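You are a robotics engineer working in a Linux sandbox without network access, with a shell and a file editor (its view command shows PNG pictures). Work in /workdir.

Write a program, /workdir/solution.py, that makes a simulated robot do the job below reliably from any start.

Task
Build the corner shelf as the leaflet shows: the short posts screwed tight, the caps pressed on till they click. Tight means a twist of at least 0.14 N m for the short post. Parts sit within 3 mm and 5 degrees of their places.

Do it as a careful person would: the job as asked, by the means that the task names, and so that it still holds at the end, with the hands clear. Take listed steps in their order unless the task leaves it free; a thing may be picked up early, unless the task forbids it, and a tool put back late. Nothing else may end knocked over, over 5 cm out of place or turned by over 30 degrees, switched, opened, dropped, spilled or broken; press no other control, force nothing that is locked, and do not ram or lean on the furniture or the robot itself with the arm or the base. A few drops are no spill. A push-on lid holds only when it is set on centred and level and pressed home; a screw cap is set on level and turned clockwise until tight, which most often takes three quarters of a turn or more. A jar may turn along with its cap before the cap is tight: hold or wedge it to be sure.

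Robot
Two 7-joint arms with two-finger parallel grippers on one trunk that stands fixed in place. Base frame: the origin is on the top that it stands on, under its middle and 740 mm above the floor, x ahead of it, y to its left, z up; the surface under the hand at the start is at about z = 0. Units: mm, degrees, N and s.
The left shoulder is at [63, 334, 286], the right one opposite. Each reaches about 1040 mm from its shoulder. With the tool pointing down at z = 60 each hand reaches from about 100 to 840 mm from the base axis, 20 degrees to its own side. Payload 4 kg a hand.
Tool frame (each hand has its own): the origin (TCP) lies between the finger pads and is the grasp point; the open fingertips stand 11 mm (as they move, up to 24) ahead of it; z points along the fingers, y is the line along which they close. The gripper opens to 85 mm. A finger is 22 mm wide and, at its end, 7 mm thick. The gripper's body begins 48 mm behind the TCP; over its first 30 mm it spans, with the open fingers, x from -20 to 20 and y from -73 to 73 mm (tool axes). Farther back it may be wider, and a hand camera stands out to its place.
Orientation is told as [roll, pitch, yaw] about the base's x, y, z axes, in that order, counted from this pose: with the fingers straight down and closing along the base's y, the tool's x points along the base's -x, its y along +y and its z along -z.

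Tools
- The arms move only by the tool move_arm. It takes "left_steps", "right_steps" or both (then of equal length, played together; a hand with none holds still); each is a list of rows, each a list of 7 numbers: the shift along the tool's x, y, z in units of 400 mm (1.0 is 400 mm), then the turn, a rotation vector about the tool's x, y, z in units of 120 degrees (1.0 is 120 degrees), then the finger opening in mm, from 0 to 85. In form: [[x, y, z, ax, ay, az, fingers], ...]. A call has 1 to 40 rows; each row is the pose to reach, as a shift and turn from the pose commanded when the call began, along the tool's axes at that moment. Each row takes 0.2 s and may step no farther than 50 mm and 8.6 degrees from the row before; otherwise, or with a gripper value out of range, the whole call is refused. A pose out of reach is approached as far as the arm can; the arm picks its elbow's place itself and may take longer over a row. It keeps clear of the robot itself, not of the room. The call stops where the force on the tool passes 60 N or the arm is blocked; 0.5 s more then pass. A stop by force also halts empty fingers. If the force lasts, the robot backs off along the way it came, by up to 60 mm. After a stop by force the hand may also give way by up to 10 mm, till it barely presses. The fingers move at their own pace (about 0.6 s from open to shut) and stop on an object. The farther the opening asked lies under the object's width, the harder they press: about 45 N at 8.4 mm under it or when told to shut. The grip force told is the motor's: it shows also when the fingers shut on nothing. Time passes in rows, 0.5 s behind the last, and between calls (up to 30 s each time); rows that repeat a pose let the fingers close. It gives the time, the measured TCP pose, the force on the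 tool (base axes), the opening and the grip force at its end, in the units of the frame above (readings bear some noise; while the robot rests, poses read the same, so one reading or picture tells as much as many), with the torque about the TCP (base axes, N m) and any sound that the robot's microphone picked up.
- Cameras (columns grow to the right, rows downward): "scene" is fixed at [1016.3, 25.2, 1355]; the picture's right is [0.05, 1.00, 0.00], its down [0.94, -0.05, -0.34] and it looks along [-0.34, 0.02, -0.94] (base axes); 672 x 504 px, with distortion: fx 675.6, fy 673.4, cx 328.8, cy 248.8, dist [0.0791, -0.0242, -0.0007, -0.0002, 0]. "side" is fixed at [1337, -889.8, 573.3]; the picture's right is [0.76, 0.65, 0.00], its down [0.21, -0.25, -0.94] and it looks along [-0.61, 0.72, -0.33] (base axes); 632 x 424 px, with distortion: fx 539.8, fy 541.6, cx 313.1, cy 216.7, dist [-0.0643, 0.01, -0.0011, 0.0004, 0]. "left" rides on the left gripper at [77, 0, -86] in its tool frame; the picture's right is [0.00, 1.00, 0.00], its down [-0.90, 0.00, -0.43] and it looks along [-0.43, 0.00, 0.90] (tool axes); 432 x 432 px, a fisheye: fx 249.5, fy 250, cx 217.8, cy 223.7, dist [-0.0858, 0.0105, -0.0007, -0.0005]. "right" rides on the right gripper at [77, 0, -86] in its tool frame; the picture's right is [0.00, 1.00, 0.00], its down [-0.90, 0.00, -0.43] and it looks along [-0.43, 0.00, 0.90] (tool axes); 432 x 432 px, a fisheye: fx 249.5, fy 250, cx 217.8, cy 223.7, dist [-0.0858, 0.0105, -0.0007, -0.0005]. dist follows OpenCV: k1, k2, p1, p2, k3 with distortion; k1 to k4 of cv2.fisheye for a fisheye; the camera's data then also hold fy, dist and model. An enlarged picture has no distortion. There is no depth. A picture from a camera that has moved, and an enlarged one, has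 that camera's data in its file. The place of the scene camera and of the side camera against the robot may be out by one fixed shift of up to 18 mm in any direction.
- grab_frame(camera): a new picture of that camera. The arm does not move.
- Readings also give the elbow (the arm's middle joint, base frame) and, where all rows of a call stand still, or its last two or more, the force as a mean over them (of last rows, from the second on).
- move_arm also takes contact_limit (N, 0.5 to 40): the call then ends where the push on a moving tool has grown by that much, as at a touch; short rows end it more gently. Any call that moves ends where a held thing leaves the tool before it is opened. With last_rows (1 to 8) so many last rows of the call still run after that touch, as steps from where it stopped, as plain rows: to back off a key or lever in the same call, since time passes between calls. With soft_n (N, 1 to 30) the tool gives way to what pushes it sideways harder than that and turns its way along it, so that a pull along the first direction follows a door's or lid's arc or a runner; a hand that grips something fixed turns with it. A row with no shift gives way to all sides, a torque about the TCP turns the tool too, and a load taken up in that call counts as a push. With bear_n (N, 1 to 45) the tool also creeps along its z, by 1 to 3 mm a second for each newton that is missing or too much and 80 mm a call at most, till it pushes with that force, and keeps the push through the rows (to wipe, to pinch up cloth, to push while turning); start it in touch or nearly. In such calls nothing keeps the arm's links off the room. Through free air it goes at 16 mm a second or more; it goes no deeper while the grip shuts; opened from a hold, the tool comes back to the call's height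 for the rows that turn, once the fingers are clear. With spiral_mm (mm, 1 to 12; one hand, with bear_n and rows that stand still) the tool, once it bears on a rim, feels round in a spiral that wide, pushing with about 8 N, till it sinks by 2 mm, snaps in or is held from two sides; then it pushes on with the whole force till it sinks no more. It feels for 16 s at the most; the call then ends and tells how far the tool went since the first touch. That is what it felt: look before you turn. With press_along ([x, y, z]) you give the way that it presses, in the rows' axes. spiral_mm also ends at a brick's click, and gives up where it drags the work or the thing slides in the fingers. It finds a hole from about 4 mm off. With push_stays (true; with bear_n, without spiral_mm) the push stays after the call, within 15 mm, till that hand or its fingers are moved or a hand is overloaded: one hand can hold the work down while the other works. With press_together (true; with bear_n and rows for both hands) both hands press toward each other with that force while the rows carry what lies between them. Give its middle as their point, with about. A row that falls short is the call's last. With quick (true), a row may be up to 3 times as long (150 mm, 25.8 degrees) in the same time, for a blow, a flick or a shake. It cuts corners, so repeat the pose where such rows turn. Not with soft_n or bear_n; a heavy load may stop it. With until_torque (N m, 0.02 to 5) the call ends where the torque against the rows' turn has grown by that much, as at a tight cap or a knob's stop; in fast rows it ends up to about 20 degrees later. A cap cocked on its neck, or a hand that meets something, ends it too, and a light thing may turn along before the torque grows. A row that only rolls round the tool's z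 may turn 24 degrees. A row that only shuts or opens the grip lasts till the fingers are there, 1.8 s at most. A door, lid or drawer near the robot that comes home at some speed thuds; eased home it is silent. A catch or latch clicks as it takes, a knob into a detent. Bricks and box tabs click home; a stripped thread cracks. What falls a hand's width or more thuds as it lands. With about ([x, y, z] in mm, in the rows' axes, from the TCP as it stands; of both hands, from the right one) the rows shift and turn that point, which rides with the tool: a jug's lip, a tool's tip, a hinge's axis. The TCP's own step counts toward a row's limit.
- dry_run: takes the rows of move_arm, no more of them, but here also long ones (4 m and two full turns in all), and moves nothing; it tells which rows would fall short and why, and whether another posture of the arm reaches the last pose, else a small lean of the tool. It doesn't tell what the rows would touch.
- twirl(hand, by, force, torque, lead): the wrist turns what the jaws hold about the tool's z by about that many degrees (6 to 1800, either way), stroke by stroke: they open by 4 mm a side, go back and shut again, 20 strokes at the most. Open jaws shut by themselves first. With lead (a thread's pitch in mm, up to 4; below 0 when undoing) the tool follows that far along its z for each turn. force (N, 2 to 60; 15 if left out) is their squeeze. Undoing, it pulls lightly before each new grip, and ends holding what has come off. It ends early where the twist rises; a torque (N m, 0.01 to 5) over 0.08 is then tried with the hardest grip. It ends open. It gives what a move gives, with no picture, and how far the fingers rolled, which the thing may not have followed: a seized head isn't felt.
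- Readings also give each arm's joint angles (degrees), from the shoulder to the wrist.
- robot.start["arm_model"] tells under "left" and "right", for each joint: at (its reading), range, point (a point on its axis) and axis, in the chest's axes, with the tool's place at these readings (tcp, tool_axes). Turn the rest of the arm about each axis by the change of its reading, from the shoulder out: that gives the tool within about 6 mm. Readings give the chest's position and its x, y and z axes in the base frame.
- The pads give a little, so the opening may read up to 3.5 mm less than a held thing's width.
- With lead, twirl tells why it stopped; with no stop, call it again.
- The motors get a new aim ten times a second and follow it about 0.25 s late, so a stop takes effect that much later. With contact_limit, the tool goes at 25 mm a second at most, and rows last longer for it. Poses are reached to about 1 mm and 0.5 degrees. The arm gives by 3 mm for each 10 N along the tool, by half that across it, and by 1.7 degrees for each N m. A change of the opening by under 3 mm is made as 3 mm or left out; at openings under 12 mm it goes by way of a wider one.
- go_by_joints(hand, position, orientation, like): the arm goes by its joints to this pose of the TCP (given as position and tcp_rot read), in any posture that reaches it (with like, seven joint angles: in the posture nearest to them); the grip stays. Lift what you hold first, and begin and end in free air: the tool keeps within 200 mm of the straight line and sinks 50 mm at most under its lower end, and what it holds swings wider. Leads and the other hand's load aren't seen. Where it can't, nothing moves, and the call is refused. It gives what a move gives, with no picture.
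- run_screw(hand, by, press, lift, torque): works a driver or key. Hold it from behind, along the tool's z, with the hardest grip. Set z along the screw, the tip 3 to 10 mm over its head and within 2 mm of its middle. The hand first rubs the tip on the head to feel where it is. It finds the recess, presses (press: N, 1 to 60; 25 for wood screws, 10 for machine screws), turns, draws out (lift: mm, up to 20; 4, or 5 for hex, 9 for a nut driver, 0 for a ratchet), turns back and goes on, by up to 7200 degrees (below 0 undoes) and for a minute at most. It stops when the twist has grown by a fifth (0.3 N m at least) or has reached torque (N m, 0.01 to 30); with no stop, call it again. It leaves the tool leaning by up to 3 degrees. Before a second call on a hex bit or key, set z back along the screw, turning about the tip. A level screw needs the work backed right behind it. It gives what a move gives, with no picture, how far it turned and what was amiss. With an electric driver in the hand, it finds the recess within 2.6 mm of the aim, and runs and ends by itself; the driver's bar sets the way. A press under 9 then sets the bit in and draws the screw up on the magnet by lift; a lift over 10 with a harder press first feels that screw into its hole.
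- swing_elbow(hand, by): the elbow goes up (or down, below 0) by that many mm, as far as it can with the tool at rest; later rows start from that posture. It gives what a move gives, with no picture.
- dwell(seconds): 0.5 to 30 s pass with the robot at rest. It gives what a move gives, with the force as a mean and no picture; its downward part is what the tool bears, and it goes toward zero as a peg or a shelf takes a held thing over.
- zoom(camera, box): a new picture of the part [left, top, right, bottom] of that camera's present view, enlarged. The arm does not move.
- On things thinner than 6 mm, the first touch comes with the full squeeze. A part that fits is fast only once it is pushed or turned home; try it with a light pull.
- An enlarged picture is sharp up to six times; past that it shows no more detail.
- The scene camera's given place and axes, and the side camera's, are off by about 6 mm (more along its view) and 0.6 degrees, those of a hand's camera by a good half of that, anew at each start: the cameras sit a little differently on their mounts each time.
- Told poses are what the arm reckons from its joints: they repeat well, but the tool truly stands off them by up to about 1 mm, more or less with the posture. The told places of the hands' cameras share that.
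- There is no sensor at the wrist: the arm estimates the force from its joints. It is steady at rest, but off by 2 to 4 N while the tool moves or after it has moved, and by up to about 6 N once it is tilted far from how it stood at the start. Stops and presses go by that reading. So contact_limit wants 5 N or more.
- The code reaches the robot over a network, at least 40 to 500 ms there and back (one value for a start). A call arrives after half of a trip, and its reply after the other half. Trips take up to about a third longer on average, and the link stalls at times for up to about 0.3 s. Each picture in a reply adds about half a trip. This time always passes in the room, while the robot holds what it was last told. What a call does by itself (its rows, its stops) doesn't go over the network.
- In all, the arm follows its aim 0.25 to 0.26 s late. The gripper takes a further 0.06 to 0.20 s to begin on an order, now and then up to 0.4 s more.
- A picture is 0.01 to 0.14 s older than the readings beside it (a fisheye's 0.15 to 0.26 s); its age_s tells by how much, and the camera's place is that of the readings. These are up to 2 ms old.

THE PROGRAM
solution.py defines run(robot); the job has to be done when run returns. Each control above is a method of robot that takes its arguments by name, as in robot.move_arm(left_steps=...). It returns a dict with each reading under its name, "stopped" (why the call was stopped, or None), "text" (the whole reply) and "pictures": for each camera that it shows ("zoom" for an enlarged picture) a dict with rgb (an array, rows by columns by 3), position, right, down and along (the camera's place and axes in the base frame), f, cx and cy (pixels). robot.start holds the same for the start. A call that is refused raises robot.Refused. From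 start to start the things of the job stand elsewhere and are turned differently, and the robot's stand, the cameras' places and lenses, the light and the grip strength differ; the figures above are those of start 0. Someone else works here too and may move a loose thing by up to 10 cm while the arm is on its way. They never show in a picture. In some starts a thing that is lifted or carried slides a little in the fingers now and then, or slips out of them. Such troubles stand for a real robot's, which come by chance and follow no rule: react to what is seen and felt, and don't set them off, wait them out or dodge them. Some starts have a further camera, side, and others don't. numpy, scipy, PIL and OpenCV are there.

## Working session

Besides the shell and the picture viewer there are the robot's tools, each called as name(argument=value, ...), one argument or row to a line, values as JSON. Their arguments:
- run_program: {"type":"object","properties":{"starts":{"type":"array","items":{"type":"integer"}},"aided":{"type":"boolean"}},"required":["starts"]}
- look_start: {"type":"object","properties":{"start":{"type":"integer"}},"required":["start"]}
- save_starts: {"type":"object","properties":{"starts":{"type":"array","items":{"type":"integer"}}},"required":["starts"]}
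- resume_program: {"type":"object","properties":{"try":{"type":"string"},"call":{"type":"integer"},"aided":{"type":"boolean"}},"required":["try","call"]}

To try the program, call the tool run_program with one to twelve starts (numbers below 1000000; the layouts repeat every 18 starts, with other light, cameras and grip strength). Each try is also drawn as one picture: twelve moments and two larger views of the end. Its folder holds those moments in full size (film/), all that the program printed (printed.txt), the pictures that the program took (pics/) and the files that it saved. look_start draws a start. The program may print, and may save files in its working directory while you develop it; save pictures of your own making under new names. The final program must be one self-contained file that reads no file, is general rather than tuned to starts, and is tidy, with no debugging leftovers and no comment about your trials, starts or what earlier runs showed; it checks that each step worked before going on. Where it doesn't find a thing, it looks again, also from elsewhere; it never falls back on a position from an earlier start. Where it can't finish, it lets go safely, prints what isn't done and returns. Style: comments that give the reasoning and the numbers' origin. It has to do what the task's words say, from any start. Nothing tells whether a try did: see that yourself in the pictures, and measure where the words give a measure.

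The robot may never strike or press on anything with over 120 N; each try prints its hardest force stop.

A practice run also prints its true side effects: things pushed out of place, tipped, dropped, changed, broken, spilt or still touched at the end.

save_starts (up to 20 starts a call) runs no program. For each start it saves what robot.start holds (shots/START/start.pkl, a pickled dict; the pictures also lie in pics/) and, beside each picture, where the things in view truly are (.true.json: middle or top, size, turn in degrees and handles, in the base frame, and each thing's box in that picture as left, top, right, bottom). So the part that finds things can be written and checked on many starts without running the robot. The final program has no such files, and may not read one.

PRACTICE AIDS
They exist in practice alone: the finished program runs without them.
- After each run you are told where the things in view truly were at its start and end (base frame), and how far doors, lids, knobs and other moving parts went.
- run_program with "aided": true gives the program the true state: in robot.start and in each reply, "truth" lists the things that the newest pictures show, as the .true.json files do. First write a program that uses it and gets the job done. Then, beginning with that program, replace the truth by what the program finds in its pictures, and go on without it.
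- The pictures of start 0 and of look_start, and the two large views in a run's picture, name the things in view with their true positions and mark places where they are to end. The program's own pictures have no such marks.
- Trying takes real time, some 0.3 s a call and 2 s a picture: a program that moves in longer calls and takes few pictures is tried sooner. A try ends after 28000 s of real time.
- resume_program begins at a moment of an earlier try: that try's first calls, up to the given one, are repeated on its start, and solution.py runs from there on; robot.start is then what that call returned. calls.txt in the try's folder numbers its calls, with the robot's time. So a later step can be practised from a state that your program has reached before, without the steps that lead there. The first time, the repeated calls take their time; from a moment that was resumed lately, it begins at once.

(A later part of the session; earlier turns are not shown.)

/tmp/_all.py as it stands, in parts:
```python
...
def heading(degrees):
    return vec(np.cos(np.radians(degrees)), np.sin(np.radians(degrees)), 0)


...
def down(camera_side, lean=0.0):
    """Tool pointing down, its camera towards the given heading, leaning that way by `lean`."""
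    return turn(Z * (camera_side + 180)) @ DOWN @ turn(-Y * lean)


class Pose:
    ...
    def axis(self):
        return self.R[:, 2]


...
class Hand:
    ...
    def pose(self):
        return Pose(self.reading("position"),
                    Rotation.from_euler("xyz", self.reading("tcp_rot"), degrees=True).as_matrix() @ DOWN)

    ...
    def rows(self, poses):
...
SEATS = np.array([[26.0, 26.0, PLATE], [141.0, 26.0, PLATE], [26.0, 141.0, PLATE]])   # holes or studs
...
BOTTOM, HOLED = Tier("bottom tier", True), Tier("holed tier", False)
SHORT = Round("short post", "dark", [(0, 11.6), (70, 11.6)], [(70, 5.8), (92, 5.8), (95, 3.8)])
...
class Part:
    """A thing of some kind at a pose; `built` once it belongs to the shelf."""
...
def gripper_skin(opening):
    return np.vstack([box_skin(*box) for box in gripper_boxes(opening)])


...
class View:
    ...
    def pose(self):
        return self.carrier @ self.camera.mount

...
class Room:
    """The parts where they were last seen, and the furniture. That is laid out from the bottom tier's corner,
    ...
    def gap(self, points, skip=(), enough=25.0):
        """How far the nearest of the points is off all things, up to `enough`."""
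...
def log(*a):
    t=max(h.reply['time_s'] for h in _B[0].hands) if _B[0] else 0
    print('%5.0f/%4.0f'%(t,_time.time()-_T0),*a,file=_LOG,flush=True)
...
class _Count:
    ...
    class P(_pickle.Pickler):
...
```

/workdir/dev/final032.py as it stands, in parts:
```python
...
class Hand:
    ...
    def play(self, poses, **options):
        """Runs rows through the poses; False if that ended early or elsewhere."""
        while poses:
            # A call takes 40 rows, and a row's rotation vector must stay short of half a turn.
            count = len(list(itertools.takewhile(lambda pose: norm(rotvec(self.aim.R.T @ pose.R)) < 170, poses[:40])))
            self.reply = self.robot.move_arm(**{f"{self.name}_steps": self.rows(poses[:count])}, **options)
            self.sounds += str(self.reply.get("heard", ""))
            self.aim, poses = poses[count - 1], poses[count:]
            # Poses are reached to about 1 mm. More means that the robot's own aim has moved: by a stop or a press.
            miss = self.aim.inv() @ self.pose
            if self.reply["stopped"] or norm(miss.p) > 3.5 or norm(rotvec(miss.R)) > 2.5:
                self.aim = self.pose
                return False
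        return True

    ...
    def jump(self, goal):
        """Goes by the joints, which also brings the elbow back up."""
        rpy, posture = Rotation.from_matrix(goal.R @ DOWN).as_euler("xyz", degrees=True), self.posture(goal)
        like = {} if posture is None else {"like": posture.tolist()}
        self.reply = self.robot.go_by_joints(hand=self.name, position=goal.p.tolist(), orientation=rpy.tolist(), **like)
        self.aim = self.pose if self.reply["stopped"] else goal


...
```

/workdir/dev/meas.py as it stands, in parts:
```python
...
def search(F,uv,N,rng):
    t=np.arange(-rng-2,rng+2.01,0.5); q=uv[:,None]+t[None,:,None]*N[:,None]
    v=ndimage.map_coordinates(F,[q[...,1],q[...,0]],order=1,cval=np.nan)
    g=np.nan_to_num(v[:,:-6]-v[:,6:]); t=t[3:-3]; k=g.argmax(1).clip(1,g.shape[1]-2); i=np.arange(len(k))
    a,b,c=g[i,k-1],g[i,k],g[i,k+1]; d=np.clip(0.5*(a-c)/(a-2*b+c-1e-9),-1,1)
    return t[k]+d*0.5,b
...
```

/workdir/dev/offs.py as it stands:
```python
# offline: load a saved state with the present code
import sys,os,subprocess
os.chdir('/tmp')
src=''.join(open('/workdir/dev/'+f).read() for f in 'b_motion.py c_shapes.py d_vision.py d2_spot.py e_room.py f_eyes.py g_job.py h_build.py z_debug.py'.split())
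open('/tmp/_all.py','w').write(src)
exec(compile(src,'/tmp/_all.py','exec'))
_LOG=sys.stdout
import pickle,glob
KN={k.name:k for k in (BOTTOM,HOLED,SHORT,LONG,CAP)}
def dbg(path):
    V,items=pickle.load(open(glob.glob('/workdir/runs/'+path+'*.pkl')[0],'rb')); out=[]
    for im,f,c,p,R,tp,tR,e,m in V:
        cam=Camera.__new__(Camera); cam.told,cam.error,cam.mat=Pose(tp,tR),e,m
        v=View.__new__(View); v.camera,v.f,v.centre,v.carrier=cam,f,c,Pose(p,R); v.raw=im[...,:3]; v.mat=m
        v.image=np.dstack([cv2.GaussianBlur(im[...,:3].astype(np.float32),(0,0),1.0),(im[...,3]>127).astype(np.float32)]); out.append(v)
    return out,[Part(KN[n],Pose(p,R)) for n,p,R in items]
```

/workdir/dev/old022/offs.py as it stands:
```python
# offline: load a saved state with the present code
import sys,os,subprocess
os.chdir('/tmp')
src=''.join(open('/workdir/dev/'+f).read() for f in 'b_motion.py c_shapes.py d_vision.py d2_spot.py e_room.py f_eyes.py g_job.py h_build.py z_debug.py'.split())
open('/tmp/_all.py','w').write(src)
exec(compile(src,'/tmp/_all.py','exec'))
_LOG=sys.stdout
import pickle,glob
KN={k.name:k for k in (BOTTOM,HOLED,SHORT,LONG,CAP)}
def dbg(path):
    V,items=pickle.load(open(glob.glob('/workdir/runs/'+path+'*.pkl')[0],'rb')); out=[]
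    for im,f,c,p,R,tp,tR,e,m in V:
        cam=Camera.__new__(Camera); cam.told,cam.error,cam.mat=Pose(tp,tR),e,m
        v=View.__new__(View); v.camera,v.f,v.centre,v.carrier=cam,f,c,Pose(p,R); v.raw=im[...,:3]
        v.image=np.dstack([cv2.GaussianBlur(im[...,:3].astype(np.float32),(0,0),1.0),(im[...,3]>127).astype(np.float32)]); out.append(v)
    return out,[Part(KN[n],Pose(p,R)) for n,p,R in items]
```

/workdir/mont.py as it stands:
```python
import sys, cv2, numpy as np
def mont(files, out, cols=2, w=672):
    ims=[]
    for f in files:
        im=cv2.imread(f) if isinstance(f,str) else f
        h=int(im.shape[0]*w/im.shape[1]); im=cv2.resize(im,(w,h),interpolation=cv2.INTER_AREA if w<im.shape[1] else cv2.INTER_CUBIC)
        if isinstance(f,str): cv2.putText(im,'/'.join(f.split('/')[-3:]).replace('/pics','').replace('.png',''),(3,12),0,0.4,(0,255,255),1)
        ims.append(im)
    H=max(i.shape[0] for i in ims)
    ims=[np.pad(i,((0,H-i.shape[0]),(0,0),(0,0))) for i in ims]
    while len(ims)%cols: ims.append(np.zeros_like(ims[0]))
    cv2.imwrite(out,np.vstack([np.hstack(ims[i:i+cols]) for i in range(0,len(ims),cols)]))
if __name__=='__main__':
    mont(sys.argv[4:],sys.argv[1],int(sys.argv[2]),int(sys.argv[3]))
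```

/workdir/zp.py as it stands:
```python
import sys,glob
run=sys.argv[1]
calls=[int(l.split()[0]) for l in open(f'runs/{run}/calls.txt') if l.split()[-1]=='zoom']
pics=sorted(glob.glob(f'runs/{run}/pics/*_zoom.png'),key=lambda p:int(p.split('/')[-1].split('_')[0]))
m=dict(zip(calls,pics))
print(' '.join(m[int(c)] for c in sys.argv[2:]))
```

```bash
cd /workdir; python3 - <<'E'
import glob,re,collections
C=collections.Counter(); rows=[]
for f in sorted(glob.glob('runs/0*/log.txt')):
    kind=None; ref=None; seq=[]
    for l in open(f):
        m=re.search(r'sound_out \[\w+, ([a-z ]+), P\[\s*([-\d.]+)\s+([-\d.]+)\s+([-\d.]+)\] lean(\d+).*=> ([-\d.]+)',l)
        if m: kind=m[1]; ref=float(m[4])+float(m[6]); seq=[]; lean=m[5]; continue
        if kind and 'feel' in l: seq.append(re.search(r'went ([-\d.]+) (\w+)',l).group(1,2))
        if kind and 'spiral_mm' in l:
            z=float(re.search(r' at \[\s*([-\d.]+)\s+([-\d.]+)\s+([-\d.]+)',l)[3]); t=l.split('stop:')[1].strip()
            seq.append((round(z-ref,1),t[:150])); C[kind,re.sub(r'[-\d.]+','#',t)[:110]]+=1
        if kind and ' set_on ' in l:
            rows.append((f[5:-8],kind,lean,seq,'RAISED' in l)); kind=None
for k,v in sorted(C.items()): print(v,k)
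S=[r for r in rows if r[1]=='short post']
print(len(S))
import numpy as np
print(sorted(round(15+float(r[3][0][0]),1) for r in S if r[3]))
print(sorted(r[3][-1][0] for r in S if len(r[3])>1))
for r in S:
    if len(r[3])>2 or r[4]: print(r)
E
```

```text
1 ('cap', '| the left tool went since the first touch: [#, #, #]')
1 ('long post', 'stopped in row # (left hand): it sank and bears again, or is held from two sides; the comm | the left tool wen')
6 ('long post', '| the left tool went since the first touch: [#, #, #]')
6 ('short post', 'stopped in row # (left hand): it sank and bears again, or is held from two sides; the comm | the left tool wen')
31 ('short post', 'stopped in row # (right hand): it sank and bears again, or is held from two sides; the com | the right tool we')
3 ('short post', '| the left tool went since the first touch: [#, #, #]')
10 ('short post', '| the right tool went since the first touch: [#, #, #]')
137
[2.6, 4.1, 4.2, 4.2, 4.3, 4.3, 4.3, 4.3, 4.3, 4.4, 4.5, 4.6, 4.6, 4.6, 4.7, 4.7, 4.7, 4.7, 4.7, 4.7, 4.7, 4.8, 4.8, 4.8, 4.8, 4.8, 4.8, 4.8, 4.8, 4.9, 4.9, 5.0, 5.0, 5.0, 5.0, 5.0, 5.0, 5.0, 5.1, 5.1, 5.1, 5.1, 5.1, 5.1, 5.1, 5.2, 5.2, 5.2, 5.2, 5.2, 5.2, 5.2, 5.2, 5.2, 5.2, 5.2, 5.2, 5.2, 5.2, 5.3, 5.3, 5.3, 5.4, 5.4, 5.4, 5.4, 5.4, 5.4, 5.4, 5.5, 5.5, 5.5, 5.5, 5.5, 5.5, 5.6, 5.6, 5.6, 5.6, 5.7, 5.7, 5.7, 5.7, 5.8, 5.8, 5.9, 5.9, 5.9, 6.2, 7.6, 8.1, 8.8, 8.8, 9.4, 9.6, 9.7, 9.7, 9.8, 9.9, 10.1, 10.1, 10.1, 10.2, 10.2, 10.3, 10.3, 10.3, 10.3, 10.3, 10.3, 10.5, 10.5, 10.5, 10.6, 10.6, 10.6, 10.7, 10.7, 10.7, 10.7, 10.8, 10.8, 10.8, 10.8, 10.8, 10.9, 10.9, 11.0, 11.0, 11.0, 11.0, 11.0, 11.1, 11.2, 11.3, 11.4, 11.9]
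[2.7, 3.9, 4.6, 4.6, 4.6, 4.8, 4.8, 4.8, 4.8, 4.8, 4.8, 4.9, 4.9, 4.9, 4.9, 4.9, 4.9, 5.0, 5.0, 5.0, 5.0, 5.0, 5.0, 5.0, 5.0, 5.0, 5.0, 5.1, 5.1, 5.1, 5.1, 5.1, 5.1, 5.1, 5.1, 5.2, 5.2, 5.2, 5.2, 5.3, 5.4, 5.4, 5.4, 5.5, 5.6, 5.6, 8.9, 8.9]
('027_start209', 'short post', '53', [('-7.4', 'True'), (8.5, '| the right tool went since the first touch: [0.9, 2.9, -0.1]'), (8.9, 'stopped in row 5 (right hand): it sank and bears again, or is held from two sides; the com | the right tool went since the first touch: [-2.6, -3.8, 0')], True)
('030_start209', 'short post', '53', [('-6.9', 'True'), (8.5, '| the right tool went since the first touch: [-0.3, 2.9, -0.1]'), (8.9, 'stopped in row 5 (right hand): it sank and bears again, or is held from two sides; the com | the right tool went since the first touch: [-0.5, -4.9, 0')], False)
```

```bash
cd /workdir; python3 mont.py /tmp/m.png 4 300 $(python3 zp.py 032_start404 212 218 234 235 236 237 251+1 2>/dev/null || python3 zp.py 032_start404 213 218 234 235 236 237 252 253); grep -c . runs/032_start404/calls.txt; ls runs/032_start404/film; grep -n twirl runs/032_start404/calls.txt | tr '\n' ' '
```

```text
2110
00_0s.png
01_79s.png
02_133s.png
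03_275s.png
04_667s.png
05_919s.png
06_1275s.png
07_1574s.png
08_2146s.png
09_2927s.png
10_3245s.png
11_3639s.png
187:187 388.0 s twirl 188:188 437.9 s twirl 189:189 449.5 s twirl 602:602 1210.2 s twirl 603:603 1260.4 s twirl 604:604 1272.1 s twirl 
```

View /tmp/m.png

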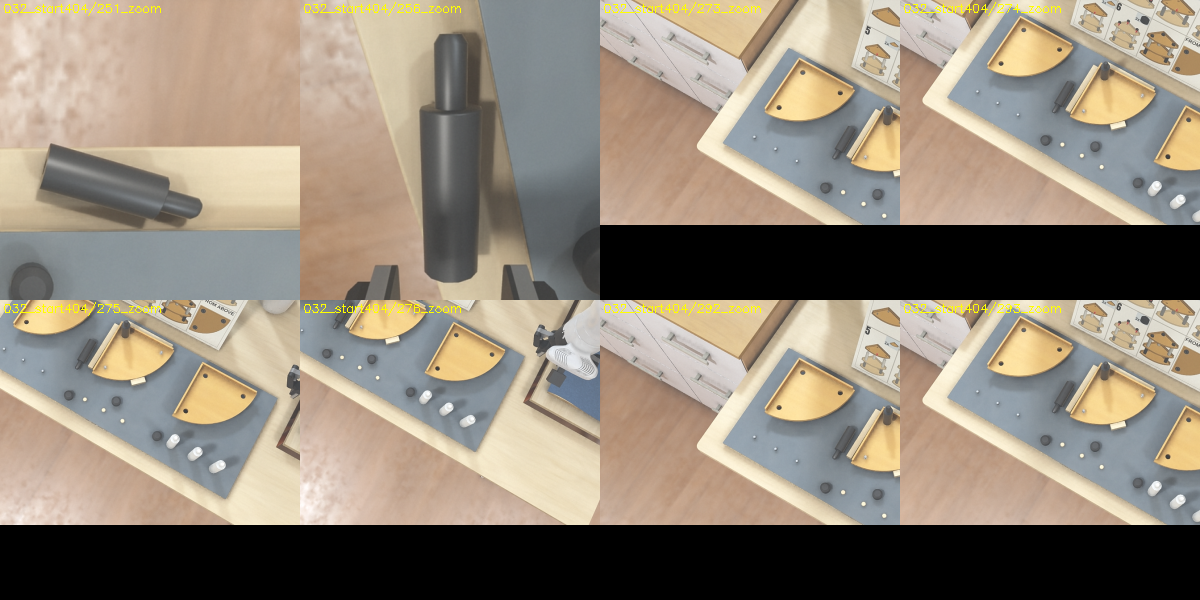

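```bash
cd /workdir; cat dev/f_eyes.py | sed -n 1,110p; cat > solution.py <<'E'
def run(robot):
    s = robot.start
    print({k: v for k, v in s.items() if k.startswith(('right_', 'stopped', 'time', 'heard'))})
    r = robot.grab_frame(camera="right")
    r = robot.grab_frame(camera="scene")
    print([(t['name'], t['centre'], t.get('tilt')) for t in r.get('truth', []) if 'short' in t['name'] or 'bottom' in t['name']])
E
```

```text
# ---------------------------------------------------------------------------------------------
# Getting about and looking.
# ---------------------------------------------------------------------------------------------

HIGHEST = 75.0      # no loose part's middle is higher over its floor: that of an upright long post is at 57 mm
FAINTEST = 0.28     # the share of its outline that a part in the arm's shadow still shows


class Mishap(Exception):
    """A step went wrong in a way that a fresh look and another go may mend."""


class OutOfSight(Mishap):
    """The hand cannot get its camera over a place."""


def free_way(room, hand, goal, long_way):
    """Rows that go up, across and down, no higher than needed: what may slip should not fall far.
    An empty hand keeps above the tallest part, in case one stands where none is known."""
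    cloud, least = gripper_skin(round(hand.width)), LONG.height + 15
    if hand.held:
        cloud, least = np.vstack([cloud, hand.carried(hand.held.kind.skin)]), 18

    def free(pose):
        return room is None or room.height(pose(cloud)) >= least and room.gap(pose(cloud), [hand.held]) >= 18

    for height in np.arange(min(hand.aim.p[2], goal.p[2]), 460, 20):
        ends = [hand.drawn_in(pose + Z * max(height - pose.p[2], 0)) for pose in (hand.aim, goal)]
        if all(map(free, ends)):
            way = [hand.drawn_in(pose) for pose in glide(*ends, long_way)]
            if all(map(free, way)):
                return line(hand.aim, ends[0]) + way + line(ends[1], goal)
    return None


def change_posture(hand, goal):
    """Goes by the joints to a place high above the goal, with the tool upright so that it does not swing low."""
    start, end = (hand.drawn_in(Pose((*pose.p[:2], 400), swing(pose.axis, -Z) @ pose.R)) for pose in (hand.aim, goal))
    hand.move(hand.drawn_in(hand.aim + Z * max(330 - hand.aim.p[2], 0)), start)
    try:
        hand.jump(end)
    except hand.robot.Refused:
        hand.jump(hand.home)
        hand.jump(end)


def travel(room, hand, goal):
    """Takes the hand to a pose, round all that is known to be in the way."""
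    for attempt in range(3):
        ways = [way for way in (free_way(room, hand, goal, long_way) for long_way in (False, True)) if way]
        # The robot would sooner contort its arm than let the last joint run out, so the easy way round comes first.
        ways.sort(key=lambda way: not hand.chain.follows(way, hand.joints))
        way = next(filter(hand.reaches, ways), None)
        if way is None and attempt == 0:
            change_posture(hand, goal)
        elif ways and hand.play(way or ways[0]):
            return
        elif hand.reply["stopped"]:
            raise Mishap(f"the {hand.name} hand was stopped on its way: {hand.reply['stopped']}")
    raise Mishap(f"the {hand.name} hand did not get to its goal")


def snap(hand, *frames):
    """An enlarged picture of each set of points, once the arm has come to rest."""
    hand.rest()
    boxes = [hand.camera.box(hand.pose, points) for points in frames]
    pictures = [hand.robot.zoom(camera=hand.name, box=box)["pictures"]["zoom"] for box in boxes]
    # A picture's axes are told with more digits than the tool's.
    return [View(picture, hand.camera, Pose(hand.pose.p, camera_pose(picture).R @ hand.camera.told.R.T), hand.width)
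            for picture in pictures]


def camera_at(hand, place, side, lean=0.0):
    """The tool pose that puts the hand's camera at a place."""
    R = down(side, lean)
    return Pose(place - R @ hand.camera.mount.p, R)


def dome(centre, radius):
    return lathe([(0, radius), (0.6 * radius, 0.7 * radius)]) + centre


def look(room, hand, centre, radius, skip, frames):
    """Pictures from two places above, 30 degrees apart. The fingers leave a window of 28 degrees to
    either side of the tool's direction, which sets the distance; from 245 mm they clear a standing long post."""
    def judge(option):
        side, eyes = option
        tools = [camera_at(hand, eye, side) for eye in eyes]
        if any(norm(hand.wrist(tool)) > REACH or room.gap(tool(gripper_skin(85))) < 20 for tool in tools):
            return np.inf, None
        blocked = sum(room.gap(np.linspace(centre + Z * 12, eye, 40), skip, 8) < 8 for eye in eyes)
        return blocked + strain(hand, *tools), tools

    options, now = [], bearing(hand.aim.R[:, 0])
    for side, further, aside in itertools.product(range(0, 360, 45), (0, 50, 120, 200), range(-1, 8)):
        distance = max(245, 2.2 * radius) + further
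        middle = centre + Z * distance + (aside >= 0) * heading(45 * aside) * 0.25 * distance
        if (middle - centre) @ heading(side) > radius - 0.5 * distance:
            eyes = [middle + heading(side + way) * 0.27 * distance for way in (90, -90)]
            eyes.sort(key=lambda eye: norm(eye - hand.aim.p))
            options.append((further / 100 + 0.4 * (aside >= 0) + abs(wrap(side - now)) / 400, (side, eyes)))
    tools = cheapest(options, judge)[1]
    if tools is None:
        raise OutOfSight(f"the {hand.name} hand cannot look there")
    views = []
    for tool in tools:
        travel(room, hand, tool)
        views += snap(hand, *frames)
```

resume_program(
  try="032_start404",
  call=224,
  aided=true,
)

```text
start 404: the program ran to its end; ended at 514 s after 2 calls; force stops 0; side effects: cor short1 is still touched; picture: runs/037_start404/film.png
truly, at the start (base frame, mm): holed tier middle [450.0, -190.0, 53.0], turned 90.0 degrees; holed tier middle [450.0, 320.0, 53.0], turned 90.0 degrees; long post middle [600.0, 270.0, 72.0], turned 90.0 degrees; long post middle [600.0, 335.0, 72.0], turned 90.0 degrees; long post middle [600.0, 400.0, 72.0], turned 90.0 degrees; short post middle [678.0, -92.0, 12.0], turned -14.0 degrees; post cap middle [624.0, -39.0, 24.0], turned -65.0 degrees; short post middle [501.0, -62.0, 27.0], turned 92.0 degrees; post cap middle [572.0, 83.0, 24.0], turned 117.0 degrees; short post middle [646.0, 62.0, 27.0], turned 163.0 degrees; post cap middle [600.0, 227.0, 24.0], turned -86.0 degrees; corner shelf leaflet middle [195.0, 48.0, 133.0], turned 91.0 degrees; studded bottom tier middle [450.0, 65.0, 32.0], turned 90.0 degrees; corner shelf kit board middle [495.0, 65.0, 20.0],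 turned 90.0 degrees
truly, at the end (base frame, mm): holed tier middle [450.0, -191.0, 53.0], turned 90.0 degrees; holed tier middle [450.0, 319.0, 53.0], turned 90.0 degrees; long post middle [600.0, 270.0, 72.0], turned 90.0 degrees; long post middle [600.0, 335.0, 72.0], turned 90.0 degrees; long post middle [600.0, 400.0, 72.0], turned 90.0 degrees; short post middle [678.0, -93.0, 52.0], turned -14.0 degrees; post cap middle [624.0, -39.0, 24.0], turned -65.0 degrees; short post middle [501.0, -62.0, 27.0], turned 92.0 degrees; post cap middle [572.0, 83.0, 24.0], turned 117.0 degrees; short post middle [392.0, 7.0, 80.0], turned 46.0 degrees; post cap middle [600.0, 227.0, 24.0], turned -86.0 degrees; corner shelf kit board middle [495.0, 65.0, 20.0], turned 90.0 degrees; studded bottom tier middle [450.0, 67.0, 32.0], turned 91.0 degrees; seat cover middle [289.0, 669.0, 58.0], its own corners [[418.0, 786.0, 59.0], [170.0, 791.0, 59.0], [163.0, 558.0, 59.0], [411.0, 554.0, 59.0]], 100% lying open; stool seat board middle [290.0, 670.0, 49.0], turned 180.0 degrees
{'stopped': None, 'time_s': 513.2, 'right_position': [684.0, -66.8, 76.1], 'right_tcp_rot': [0.3, -0.3, 75.7], 'right_contact_force': [-0.3, 0.9, -0.6], 'right_ft_torque': [-0.25, 0.13, -0.05], 'right_grip_width': 23.1, 'right_grasp_force': 38.1, 'right_joint angles': [31.1, 64.3, 26.9, 43.9, -25.2, 75.9, -116.4], 'right_elbow': [388.8, -139.1, 464.8]}
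[('short post', [678.0, -93.0, 52.0], 90), ('short post', [501.0, -62.0, 27.0], 90), ('short post', [392.0, 7.0, 80.0], 0), ('studded bottom tier', [450.0, 67.0, 32.0], 0)]
```

resume_program(
  try="032_start404",
  call=226,
  aided=true,
)

```text
start 404: the program ran to its end; ended at 518 s after 2 calls; force stops 0; side effects: cor short1 on the floor; picture: runs/038_start404/film.png
truly, at the start (base frame, mm): holed tier middle [450.0, -190.0, 53.0], turned 90.0 degrees; holed tier middle [450.0, 320.0, 53.0], turned 90.0 degrees; long post middle [600.0, 270.0, 72.0], turned 90.0 degrees; long post middle [600.0, 335.0, 72.0], turned 90.0 degrees; long post middle [600.0, 400.0, 72.0], turned 90.0 degrees; short post middle [678.0, -92.0, 12.0], turned -14.0 degrees; post cap middle [624.0, -39.0, 24.0], turned -65.0 degrees; short post middle [501.0, -62.0, 27.0], turned 92.0 degrees; post cap middle [572.0, 83.0, 24.0], turned 117.0 degrees; short post middle [646.0, 62.0, 27.0], turned 163.0 degrees; post cap middle [600.0, 227.0, 24.0], turned -86.0 degrees; corner shelf leaflet middle [195.0, 48.0, 133.0], turned 91.0 degrees; studded bottom tier middle [450.0, 65.0, 32.0], turned 90.0 degrees; corner shelf kit board middle [495.0, 65.0, 20.0], turned 90.0 degrees
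truly, at the end (base frame, mm): holed tier middle [450.0, -191.0, 53.0], turned 90.0 degrees; holed tier middle [450.0, 319.0, 53.0], turned 90.0 degrees; long post middle [600.0, 270.0, 72.0], turned 90.0 degrees; long post middle [600.0, 335.0, 72.0], turned 90.0 degrees; long post middle [600.0, 400.0, 72.0], turned 90.0 degrees; short post middle [1492.0, -564.0, -728.0], turned -76.0 degrees; post cap middle [624.0, -39.0, 24.0], turned -65.0 degrees; short post middle [501.0, -62.0, 27.0], turned 92.0 degrees; post cap middle [572.0, 83.0, 24.0], turned 117.0 degrees; short post middle [392.0, 7.0, 80.0], turned 46.0 degrees; post cap middle [600.0, 227.0, 24.0], turned -86.0 degrees; corner shelf kit board middle [495.0, 65.0, 20.0], turned 90.0 degrees; studded bottom tier middle [450.0, 67.0, 32.0], turned 91.0 degrees; seat cover middle [289.0, 669.0, 58.0], its own corners [[418.0, 786.0, 59.0], [170.0, 791.0, 59.0], [163.0, 558.0, 59.0], [411.0, 554.0, 59.0]], 100% lying open; stool seat board middle [290.0, 670.0, 49.0], turned 180.0 degrees
{'stopped': 'stopped in row 15 (right hand): the held thing left the tool; the commanded pose is now the measured one', 'time_s': 517.3, 'right_position': [670.6, -86.7, 77.9], 'right_tcp_rot': [-0.2, -0.3, 177.1], 'right_contact_force': [0.4, 0.0, 0.2], 'right_ft_torque': [-0.18, 0.14, -0.11], 'right_grip_width': 0.0, 'right_grasp_force': 30.8, 'right_joint angles': [24.0, 59.7, 6.7, 50.9, -6.5, 69.8, -21.1], 'right_elbow': [394.8, -187.1, 496.8], 'heard': 'thud', 'stopped in row 15 (right hand)': 'the held thing left the tool; the commanded pose is now the measured one'}
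[('short post', [1452.0, -405.0, -728.0], 90), ('short post', [501.0, -62.0, 27.0], 90), ('short post', [392.0, 7.0, 80.0], 0), ('studded bottom tier', [450.0, 67.0, 32.0], 0)]
```

```bash
cd /workdir; cp dev/final032.py solution.py; grep -l "" runs/0*/log.txt | wc -l; grep -H "held thing left" runs/0*/log.txt | grep " play " | sed 's/runs\///; s/\/log.txt//; s/  */ /g' | cut -c1-150; sed -n 1,22p dev/c_shapes.py; sed -n 116,128p dev/c_shapes.py
```

```text
78
019_start9: 464/ 604 play right {} 26 goal [594.4 -30.4 75.4] at [547.3 -19.5 130.6] F [-0.2 1.1 -2.9] w 0.0 T [ 2.2 -0.9 -0.7] stop: stopped in row 1
026_start100: 1332/1842 play right {} 15 goal [436.4 -68.3 286.3] at [ 434.6 -141.3 283.3] F [-1.8 -0.6 -1.3] w 0.0 T [ 0. -3.2 0.9] stop: stopped in 
026_start103: 1056/1515 play left {} 11 goal [392.5 122.4 240.7] at [394.6 127. 240.1] F [ 2.1 -0.3 0.5] w 0.0 T [-0.6 3.4 -1.3] stop: stopped in row 
027_start202: 210/ 301 play right {} 4 goal [ 589.6 -377.3 83. ] at [ 589.3 -377.5 83. ] F [ 0.5 -0.8 -0.3] w 0.0 T [-1. 1.2 -0.1] stop: stopped in ro
027_start203: 1121/1570 play left {} 18 goal [342. -46. 240.5] at [402.1 69.5 237.8] F [-0.2 1.3 -1.2] w 0.0 T [-2.5 -0.6 0.4] stop: stopped in row 14
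027_start204: 1417/2023 play right {} 14 goal [505.2 -94.2 291.4] at [ 508.9 -131.2 278. ] F [ 0.5 -2. -0.4] w 0.0 T [ 3.1 -1.5 0.6] stop: stopped in 
027_start206: 1099/1640 play left {} 15 goal [506.4 4.7 240.5] at [599.9 334. 225.8] F [0.5 0.7 0.6] w 0.0 T [-2. 2.7 1.1] stop: stopped in row 4 (lef
027_start209: 227/ 316 play right {} 9 goal [584.5 -46.6 75.9] at [585. -48.4 75.9] F [ 1.6 -1.1 0.1] w 0.0 T [ 1.6 1.9 -0.1] stop: stopped in row 9 (
031_start300: 1275/2028 play left {} 18 goal [342.3 -44.9 240.5] at [550.2 347.9 231.6] F [-0.4 1.2 0.9] w 0.0 T [ 0.4 -0.1 -1.3] stop: stopped in row
031_start303: 1531/2448 play right {} 27 goal [379.7 119.6 287.1] at [607.1 174.2 223.5] F [-2.3 1.8 1.5] w 0.0 T [-4.5 -0.2 -4.5] stop: stopped in ro
031_start310: 807/1361 play right {} 24 goal [398.6 57.5 134.3] at [534.1 102.9 85.4] F [-2.7 -2.3 -3.5] w 0.0 T [ 2.9 -8.3 2.3] stop: stopped in row 


# ---------------------------------------------------------------------------------------------
# Shapes. Sizes (mm) are measured on the kit's parts with the hand cameras.
# ---------------------------------------------------------------------------------------------

TIER_RADIUS, PLATE, LIP_TOP, LIP_THICK, LIP_LONG = 170.0, 9.0, 25.0, 5.0, 167.0
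SEATS = np.array([[26.0, 26.0, PLATE], [141.0, 26.0, PLATE], [26.0, 141.0, PLATE]])   # holes or studs
HOLE_RADIUS, STUD_HEIGHT = 6.8, 11.0
BOARD_TOP, TABLE_TOP, REST_TOP = -8.0, -23.0, 17.0      # heights from the bottom tier's underside: it has feet
BOARD = np.array([[-30.0, -315.0], [290.0, 485.0]])     # the kit board, from the same corner
TABLE_EDGE = vec(333, -375)                             # where the table ends: ahead, and to the right
LONG_PINS = [(235, y, BOARD_TOP) for y in (290, 355, 420)]      # the board's pins for the long posts


def ring(radius, z, count=24, centre=(0, 0), span=None):
    a = np.radians(np.linspace(0, span or 360, count, endpoint=span is not None))
    return np.c_[centre[0] + radius * np.cos(a), centre[1] + radius * np.sin(a), np.full(count, z)]


def lathe(profile, centre=(0, 0)):
    return np.vstack([ring(radius, z, centre=centre) for z, radius in profile])

BOTTOM, HOLED = Tier("bottom tier", True), Tier("holed tier", False)
SHORT = Round("short post", "dark", [(0, 11.6), (70, 11.6)], [(70, 5.8), (92, 5.8), (95, 3.8)])
LONG = Round("long post", "pale", [(0, 11.9), (95, 11.9)], [(95, 5.8), (110, 5.8), (113, 3.8)])
# A cap shows its flat top as a crease in the cone round it, or else the shade in its socket.
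CAP = Round("cap", "dark", [(0, 13), (13.7, 13), (18, 8)], faces=[(18, 8, 1, "crease"), (0, 6.3, -1, "shade")])
# What each round part goes onto, as far as it stands out of the tier.
PEGS = {SHORT: Round("stud", "peg", [(0, 4), (9, 4), (STUD_HEIGHT, 2.8)]),
        LONG: Round("short post's spigot", "peg", [(0, 5.8), (13, 5.8), (16, 3.8)]),
        CAP: Round("long post's spigot", "peg", [(0, 5.8), (6, 5.8), (9, 3.8)])}
# How high each comes to rest on its peg before it is screwed or pressed home.
PROUD = {SHORT: 5.5, LONG: 0.5, CAP: 2.5}
```

```bash
cd /workdir; for r in 019_start9 027_start202 027_start209; do grep -B7 "held thing left" runs/$r/log.txt | grep -E " choose | take | approach " | head -3 | sed 's/  */ /g' | cut -c1-210; echo; done; python3 - <<'E'
import glob,re,collections,numpy as np
rows=[]
for f in sorted(glob.glob('runs/0[23]*/log.txt')):
    L=open(f).read().split('\n')
    for i,l in enumerate(L):
        m=re.search(r'approach \[\w+, ([SLC])\[\s*([-\d.]+)\s+([-\d.]+)\s+([-\d.]+)\s*\] t(\d+) b[-\d]+, P\[\s*([-\d.]+)\s+([-\d.]+)\s+([-\d.]+)\s*\] lean(\d+)',l)
        if m and m[1]!='C' and 70<int(m[5])<110 and int(m[9])<12:
            rows.append((round(24.2-(float(m[8])-float(m[4]))),'left the tool' in ' '.join(L[i:i+5]),f[5:-8]))
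print(sorted(collections.Counter(r[:2] for r in rows).items()))
E
```

```text
 192/ 282 choose [S[ 603.5 -379.8 26.6] t90 b171, P[391. -44.4 37.4] lean180 cam0] => [right P[ 589.4 -377.5 43.5] lean37 cam-9 -> P[402.9 -56.3 99.2] lean53 cam-45 open 37/37, True] (8s)
 207/ 296 approach [right, S[ 603.5 -379.9 26.6] t90 b171, P[ 589.4 -377.5 43.5] lean37 cam-9, 37.20] => None s0.8 TRUE-s [ 0.5 -0.1 0.4] t90 y80.0 #12 (14s)

 202/ 291 choose [S[ 653.9 -283.2 26.5] t90 b-53, P[390.3 6.3 37.4] lean180 cam0] => [right P[ 646.4 -273.2 45.7] lean0 cam-53 -> P[584.5 -46.6 45.9] lean0 cam-90 open 37/37, False] (5s)
 221/ 307 approach [right, S[ 653.5 -283. 26.5] t90 b-53, P[ 646.4 -273.2 45.7] lean0 cam-53, 37.20] => None s0.7 TRUE-s [ 1.5 -1. 0.5] t90 y-55.0 #11 (16s)
 224/ 312 take [right P[ 646. -272.9 45.9] lean0 cam-53 -> P[584.5 -46.6 45.9] lean0 cam-90 open 37/37] => None (24.0, array([ 16.6, 50.7, 22.2, 72.2, -19.7, 60.9, -45.4])) (21s)

[((1, False), 16), ((5, False), 37), ((5, True), 1), ((6, False), 1), ((7, False), 1)]
```

```bash
cd /workdir; cat > /tmp/t.py <<'E'
exec(open('/workdir/dev/offs.py').read())
import re,glob
base=Part(BOTTOM,Pose((365,-120,23))); room=Room(base)
for k in (0,1): room.parts.append(Part(SHORT,base.pose@Pose(SEATS[k])))
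seat=base.pose(SEATS[2]); print(seat)
for lean,cam,off in ((53,-60,(8.9,-15,61.6)),(45,-60,(7.4,-12.8,50.4))):
    tool=Pose(seat+off,down(cam,lean))
    if tool.axis@heading(cam)>0: tool=Pose(seat+off,down(cam,-lean))
    g=tool(gripper_skin(23)); print(lean,'at place',room.gap(g+Z*5),room.gap(tool(gripper_skin(37))+Z*5))
    print([(w,round(room.gap(g+heading(w)*22),1)) for w in range(-90,61,15)])
C=[]
for f in sorted(glob.glob('runs/0[23]*/log.txt')):
    for l in open(f):
        m=re.search(r'sound_out \[\w+, short post, P.* lean(\d+) cam([-\d]+)\] => ([-\d.]+)',l)
        if m and int(m[1])>20: C.append((int(m[1]),int(round(int(m[2])/15)*15)))
import collections; print(collections.Counter(C))
E
python3 /tmp/t.py
```

```text
[391.  21.  32.]
53 at place 8.497789298362063 8.497789298362063
[(-90, -2.4), (-75, -3.4), (-60, -3.6), (-45, -2.2), (-30, -4.2), (-15, -6.6), (0, -10.8), (15, -9.5), (30, -8.0), (45, -9.9), (60, -10.1)]
45 at place 8.623243918562254 8.623243918562254
[(-90, -1.7), (-75, -2.2), (-60, -2.2), (-45, -2.2), (-30, -2.5), (-15, -6.4), (0, -10.1), (15, -10.2), (30, -8.6), (45, -8.1), (60, -9.1)]
Counter()
```

```bash
cd /workdir; for s in 402 403; do ls runs/032_start$s/pics/*_zoom.png | tail -3; done; python3 mont.py /tmp/m.png 4 300 $(ls runs/032_start402/pics/*_zoom.png | tail -2) $(ls runs/032_start403/pics/*_zoom.png | tail -2); sed -n 110,170p dev/f_eyes.py
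```

```text
runs/032_start402/pics/916_zoom.png
runs/032_start402/pics/920_zoom.png
runs/032_start402/pics/924_zoom.png
runs/032_start403/pics/692_zoom.png
runs/032_start403/pics/693_zoom.png
runs/032_start403/pics/694_zoom.png
        views += snap(hand, *frames)
    return views


def readings(room, kind, views, centre, half, known):
    """Ways to read close-ups as a round part of this kind that rests near `centre`: (merit, part).
    The poses of the parts that were known there are tried as well."""
    def tried(pose):
        pose = fit(kind, pose, views, (3, 3, 3, 6, 6, 6), (3, 2, 1.5))
        part = Part(kind, fit(kind, pose, views, reaches=(1.5, 1, 1)))
        return support(kind, part.pose, views) * np.exp(-(room.floating(part) / 10) ** 2), part

    def plausible(part):
        # A cap's outline is so short that other things' edges can make up half of it.
        whole = kind is not CAP or any(enclosed(part, view) for view in views)
        return whole and part.middle[2] - room.floor(part.middle)[2] < HIGHEST and not room.printed(part)

    def leaning(pose, shift, lean):
        return placed(kind, pose(kind.middle) + shift, turn(np.cross(Z, pose.axis) * lean) @ pose.axis)

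    starts = [part.pose for part in known if part.kind is kind]
    for view in views:
        for score, seen in spot(view, kind, centre, half, 1.5, 4 + int(half / 15)):
            # One picture leaves the depth open: the part may be down on the table, or lean from the board's edge.
            ray = seen(kind.middle) - view.pose.p
            leans = [(-8, -14), (-8, 14)] if kind is not CAP and abs(seen.axis[2]) < 0.5 else [(-8, 0)]
            for drop, lean in [(0, 0), (-15, 0)] + leans:
                pose = leaning(seen, ray * drop / ray[2], lean)
                if score > 0.3 and abs(room.floating(Part(kind, pose))) < 6:
                    starts.append(pose)
    found = [tried(pose) for pose in starts]
    # A hard shadow along one side can draw a fit off, and one end may lie on something: poor fits are begun again.
    if found and max(merit for merit, _ in found) < 0.55:
        for pose in starts[:1] + starts[len(starts) // 2:][:1]:
            found += [tried(pose + heading(way) * 3) for way in range(0, 360, 60)]
            found += [tried(leaning(pose, Z * 8, lean)) for lean in (-14, 14)]
    # A post's body suits either way round, so the spigot has to decide.
    if kind is not CAP:
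        flip = Pose(Z * kind.body, turn(X * 180))
        found += [tried(part.pose @ flip) for merit, part in found if merit > 0.4 and part.tilt > 45]
    return [(merit, part) for merit, part in found if merit > FAINTEST and plausible(part)]


def tier_reading(room, views, centre, heights):
    """The best way to read two wide pictures as a loose tier near `centre`, however it leans: (merit, part).
    Glare can wash out enough of its edges to leave the lean in doubt, so lying level on its rests is favoured."""
    reaches, found = (16, 12, 8, 6, 4, 3, 2, 1.5, 1, 1), [(0.0, None)]
    for view, height in itertools.product(views, heights):
        for _, start in spot(view, HOLED, vec(*centre[:2], height), 70, 3, 2):
            free = fit(HOLED, start, views, (30, 30, 30, 20, 20, 10), reaches)
            level = levelled(free, room.jig.p[2] + REST_TOP)
            level = fit(HOLED, level, views, (30, 30, 0.05, 0.05, 0.05, 10), reaches[2:])
            for pose, trust in ((free, 0), (level, 0.12)):
                part = Part(HOLED, pose)
                if all(norm(pose.p - other.pose.p) > 12 for other in room.parts if isinstance(other.kind, Tier)):
                    found.append((support(HOLED, pose, views) + trust * (abs(room.floating(part)) < 3), part))
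    return max(found, key=lambda entry: entry[0])
```

View /tmp/m.png

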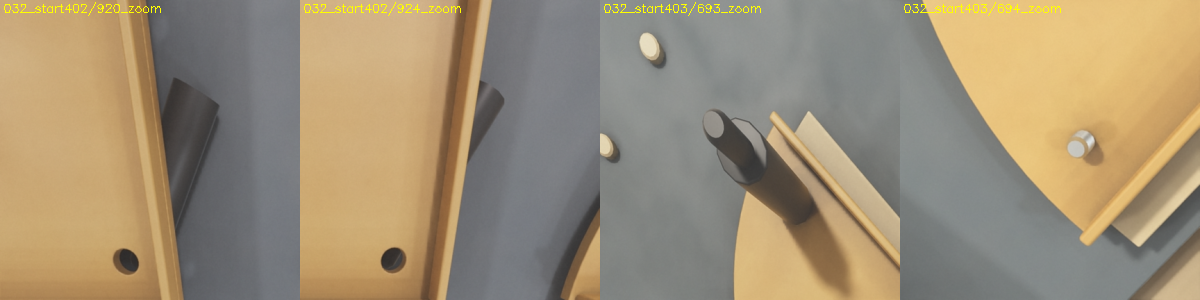

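```bash
cd /workdir; python3 mont.py /tmp/m.png 5 240 $(python3 zp.py 032_start403 387 393 410 416 427 444 450 463); awk '$1>=464{printf "%s:%s ", $1,$4}' runs/032_start403/calls.txt | sed 's/move_arm/m/g; s/dry_run/dr/g; s/dwell/dw/g; s/zoom/z/g;s/go_by_joints/J/g' | cut -c1-1500; grep -n "def support" -A32 dev/d_vision.py
```

```text
464:dw 465:m 466:m 467:m 468:dr 469:m 470:dw 471:z 472:z 473:z 474:z 475:dr 476:m 477:dw 478:z 479:z 480:z 481:dr 482:m 483:dw 484:z 485:z 486:z 487:dr 488:m 489:z 490:z 491:z 492:z 493:dr 494:m 495:dw 496:z 497:dr 498:m 499:dw 500:z 501:dr 502:m 503:dw 504:z 505:dr 506:m 507:dw 508:z 509:dr 510:m 511:dw 512:z 513:dr 514:m 515:dw 516:z 517:dr 518:m 519:dw 520:z 521:dr 522:m 523:dw 524:z 525:dr 526:m 527:dw 528:z 529:dr 530:m 531:dw 532:z 533:dr 534:m 535:dr 536:m 537:dw 538:z 539:dr 540:m 541:dw 542:z 543:m 544:dr 545:m 546:dw 547:z 548:dw 549:m 550:m 551:m 552:dr 553:m 554:dw 555:z 556:z 557:z 558:z 559:dr 560:m 561:dw 562:z 563:z 564:z 565:dr 566:m 567:dw 568:z 569:z 570:z 571:dr 572:m 573:z 574:z 575:z 576:z 577:m 578:dr 579:m 580:dw 581:z 582:dw 583:m 584:m 585:m 586:dr 587:m 588:dr 589:m 590:dw 591:z 592:z 593:z 594:z 595:dr 596:m 597:dw 598:z 599:z 600:z 601:dr 602:m 603:dw 604:z 605:z 606:z 607:dr 608:m 609:z 610:z 611:z 612:z 613:m 614:dr 615:m 616:dw 617:z 618:m 619:m 620:m 621:m 622:twirl 623:twirl 624:twirl 625:twirl 626:twirl 627:m 628:m 629:dr 630:m 631:dw 632:z 633:z 634:z 635:dr 636:m 637:dw 638:z 639:z 640:z 641:dw 642:m 643:m 644:m 645:dr 646:m 647:dw 
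205:def support(kind, pose, views):
206-    """The share of the visible outline that lies on edges. It is a geometric mean over the pictures,
207-    since a wrong reading may well suit one of them."""
208-    found = [evidence(kind, pose, view)[0] for view in views]
209-    shares = [marks.sum() / max(len(marks), 25) for marks in found if len(marks) > 10 or isinstance(kind, Round)]
210-    return float(np.prod(shares) ** (1 / len(shares))) if shares else 0.0
211-
212-
213-def enclosed(part, view):
214-    """Whether the outline has edges to all sides. A shady gap between other things has not."""
215-    marks, normals = evidence(part.kind, part.pose, view)
216-    sides = [marks[normals @ heading(way) > 0.4] for way in range(0, 360, 30)]
217-    return all(side.mean() > 0.08 for side in sides if len(side) > 4)
218-
219-
220-def fit(kind, pose, views, doubt=(20, 20, 20, 30, 30, 30), reaches=(6, 6, 4, 4, 2.5, 1.5, 1, 1), camera=None):
221-    """Robust Gauss-Newton fit of a pose. `doubt` is how far it may stray, in mm and degrees
222-    along its own axes. With `camera`, that camera's mounting error (about 4 mm and half a degree
223-    by the data sheet) is solved for as well."""
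224-    stiffness = 1 / np.r_[doubt, (4, 4, 4, 0.5, 0.5, 0.5)] ** 2
225-    strayed = np.r_[np.zeros(6), camera.error if camera else np.zeros(6)]
226-    size = 12 if camera else 6
227-    for reach in reaches:
228-        way, quality, by_pose, by_camera = (np.concatenate(column) for column in
229-                                            zip(*(match_edges(kind, pose, view, reach) for view in views)))
230-        J, change = np.c_[by_pose, by_camera][:, :size], np.zeros(size)
231-        for slack in (reach / 2, reach / 3, reach / 4):
232-            weight = quality / (1 + ((way - J @ change) / slack) ** 2) ** 2 / max(reach, 1)
233-            change = np.linalg.solve(J.T @ (J * weight[:, None]) + np.diag(stiffness[:size]),
234-                                     J.T @ (weight * way) - (stiffness * strayed)[:size])
235-        pose = shifted(kind, pose, change[:6])
236-        strayed[:size] += change
237-        if camera:
```

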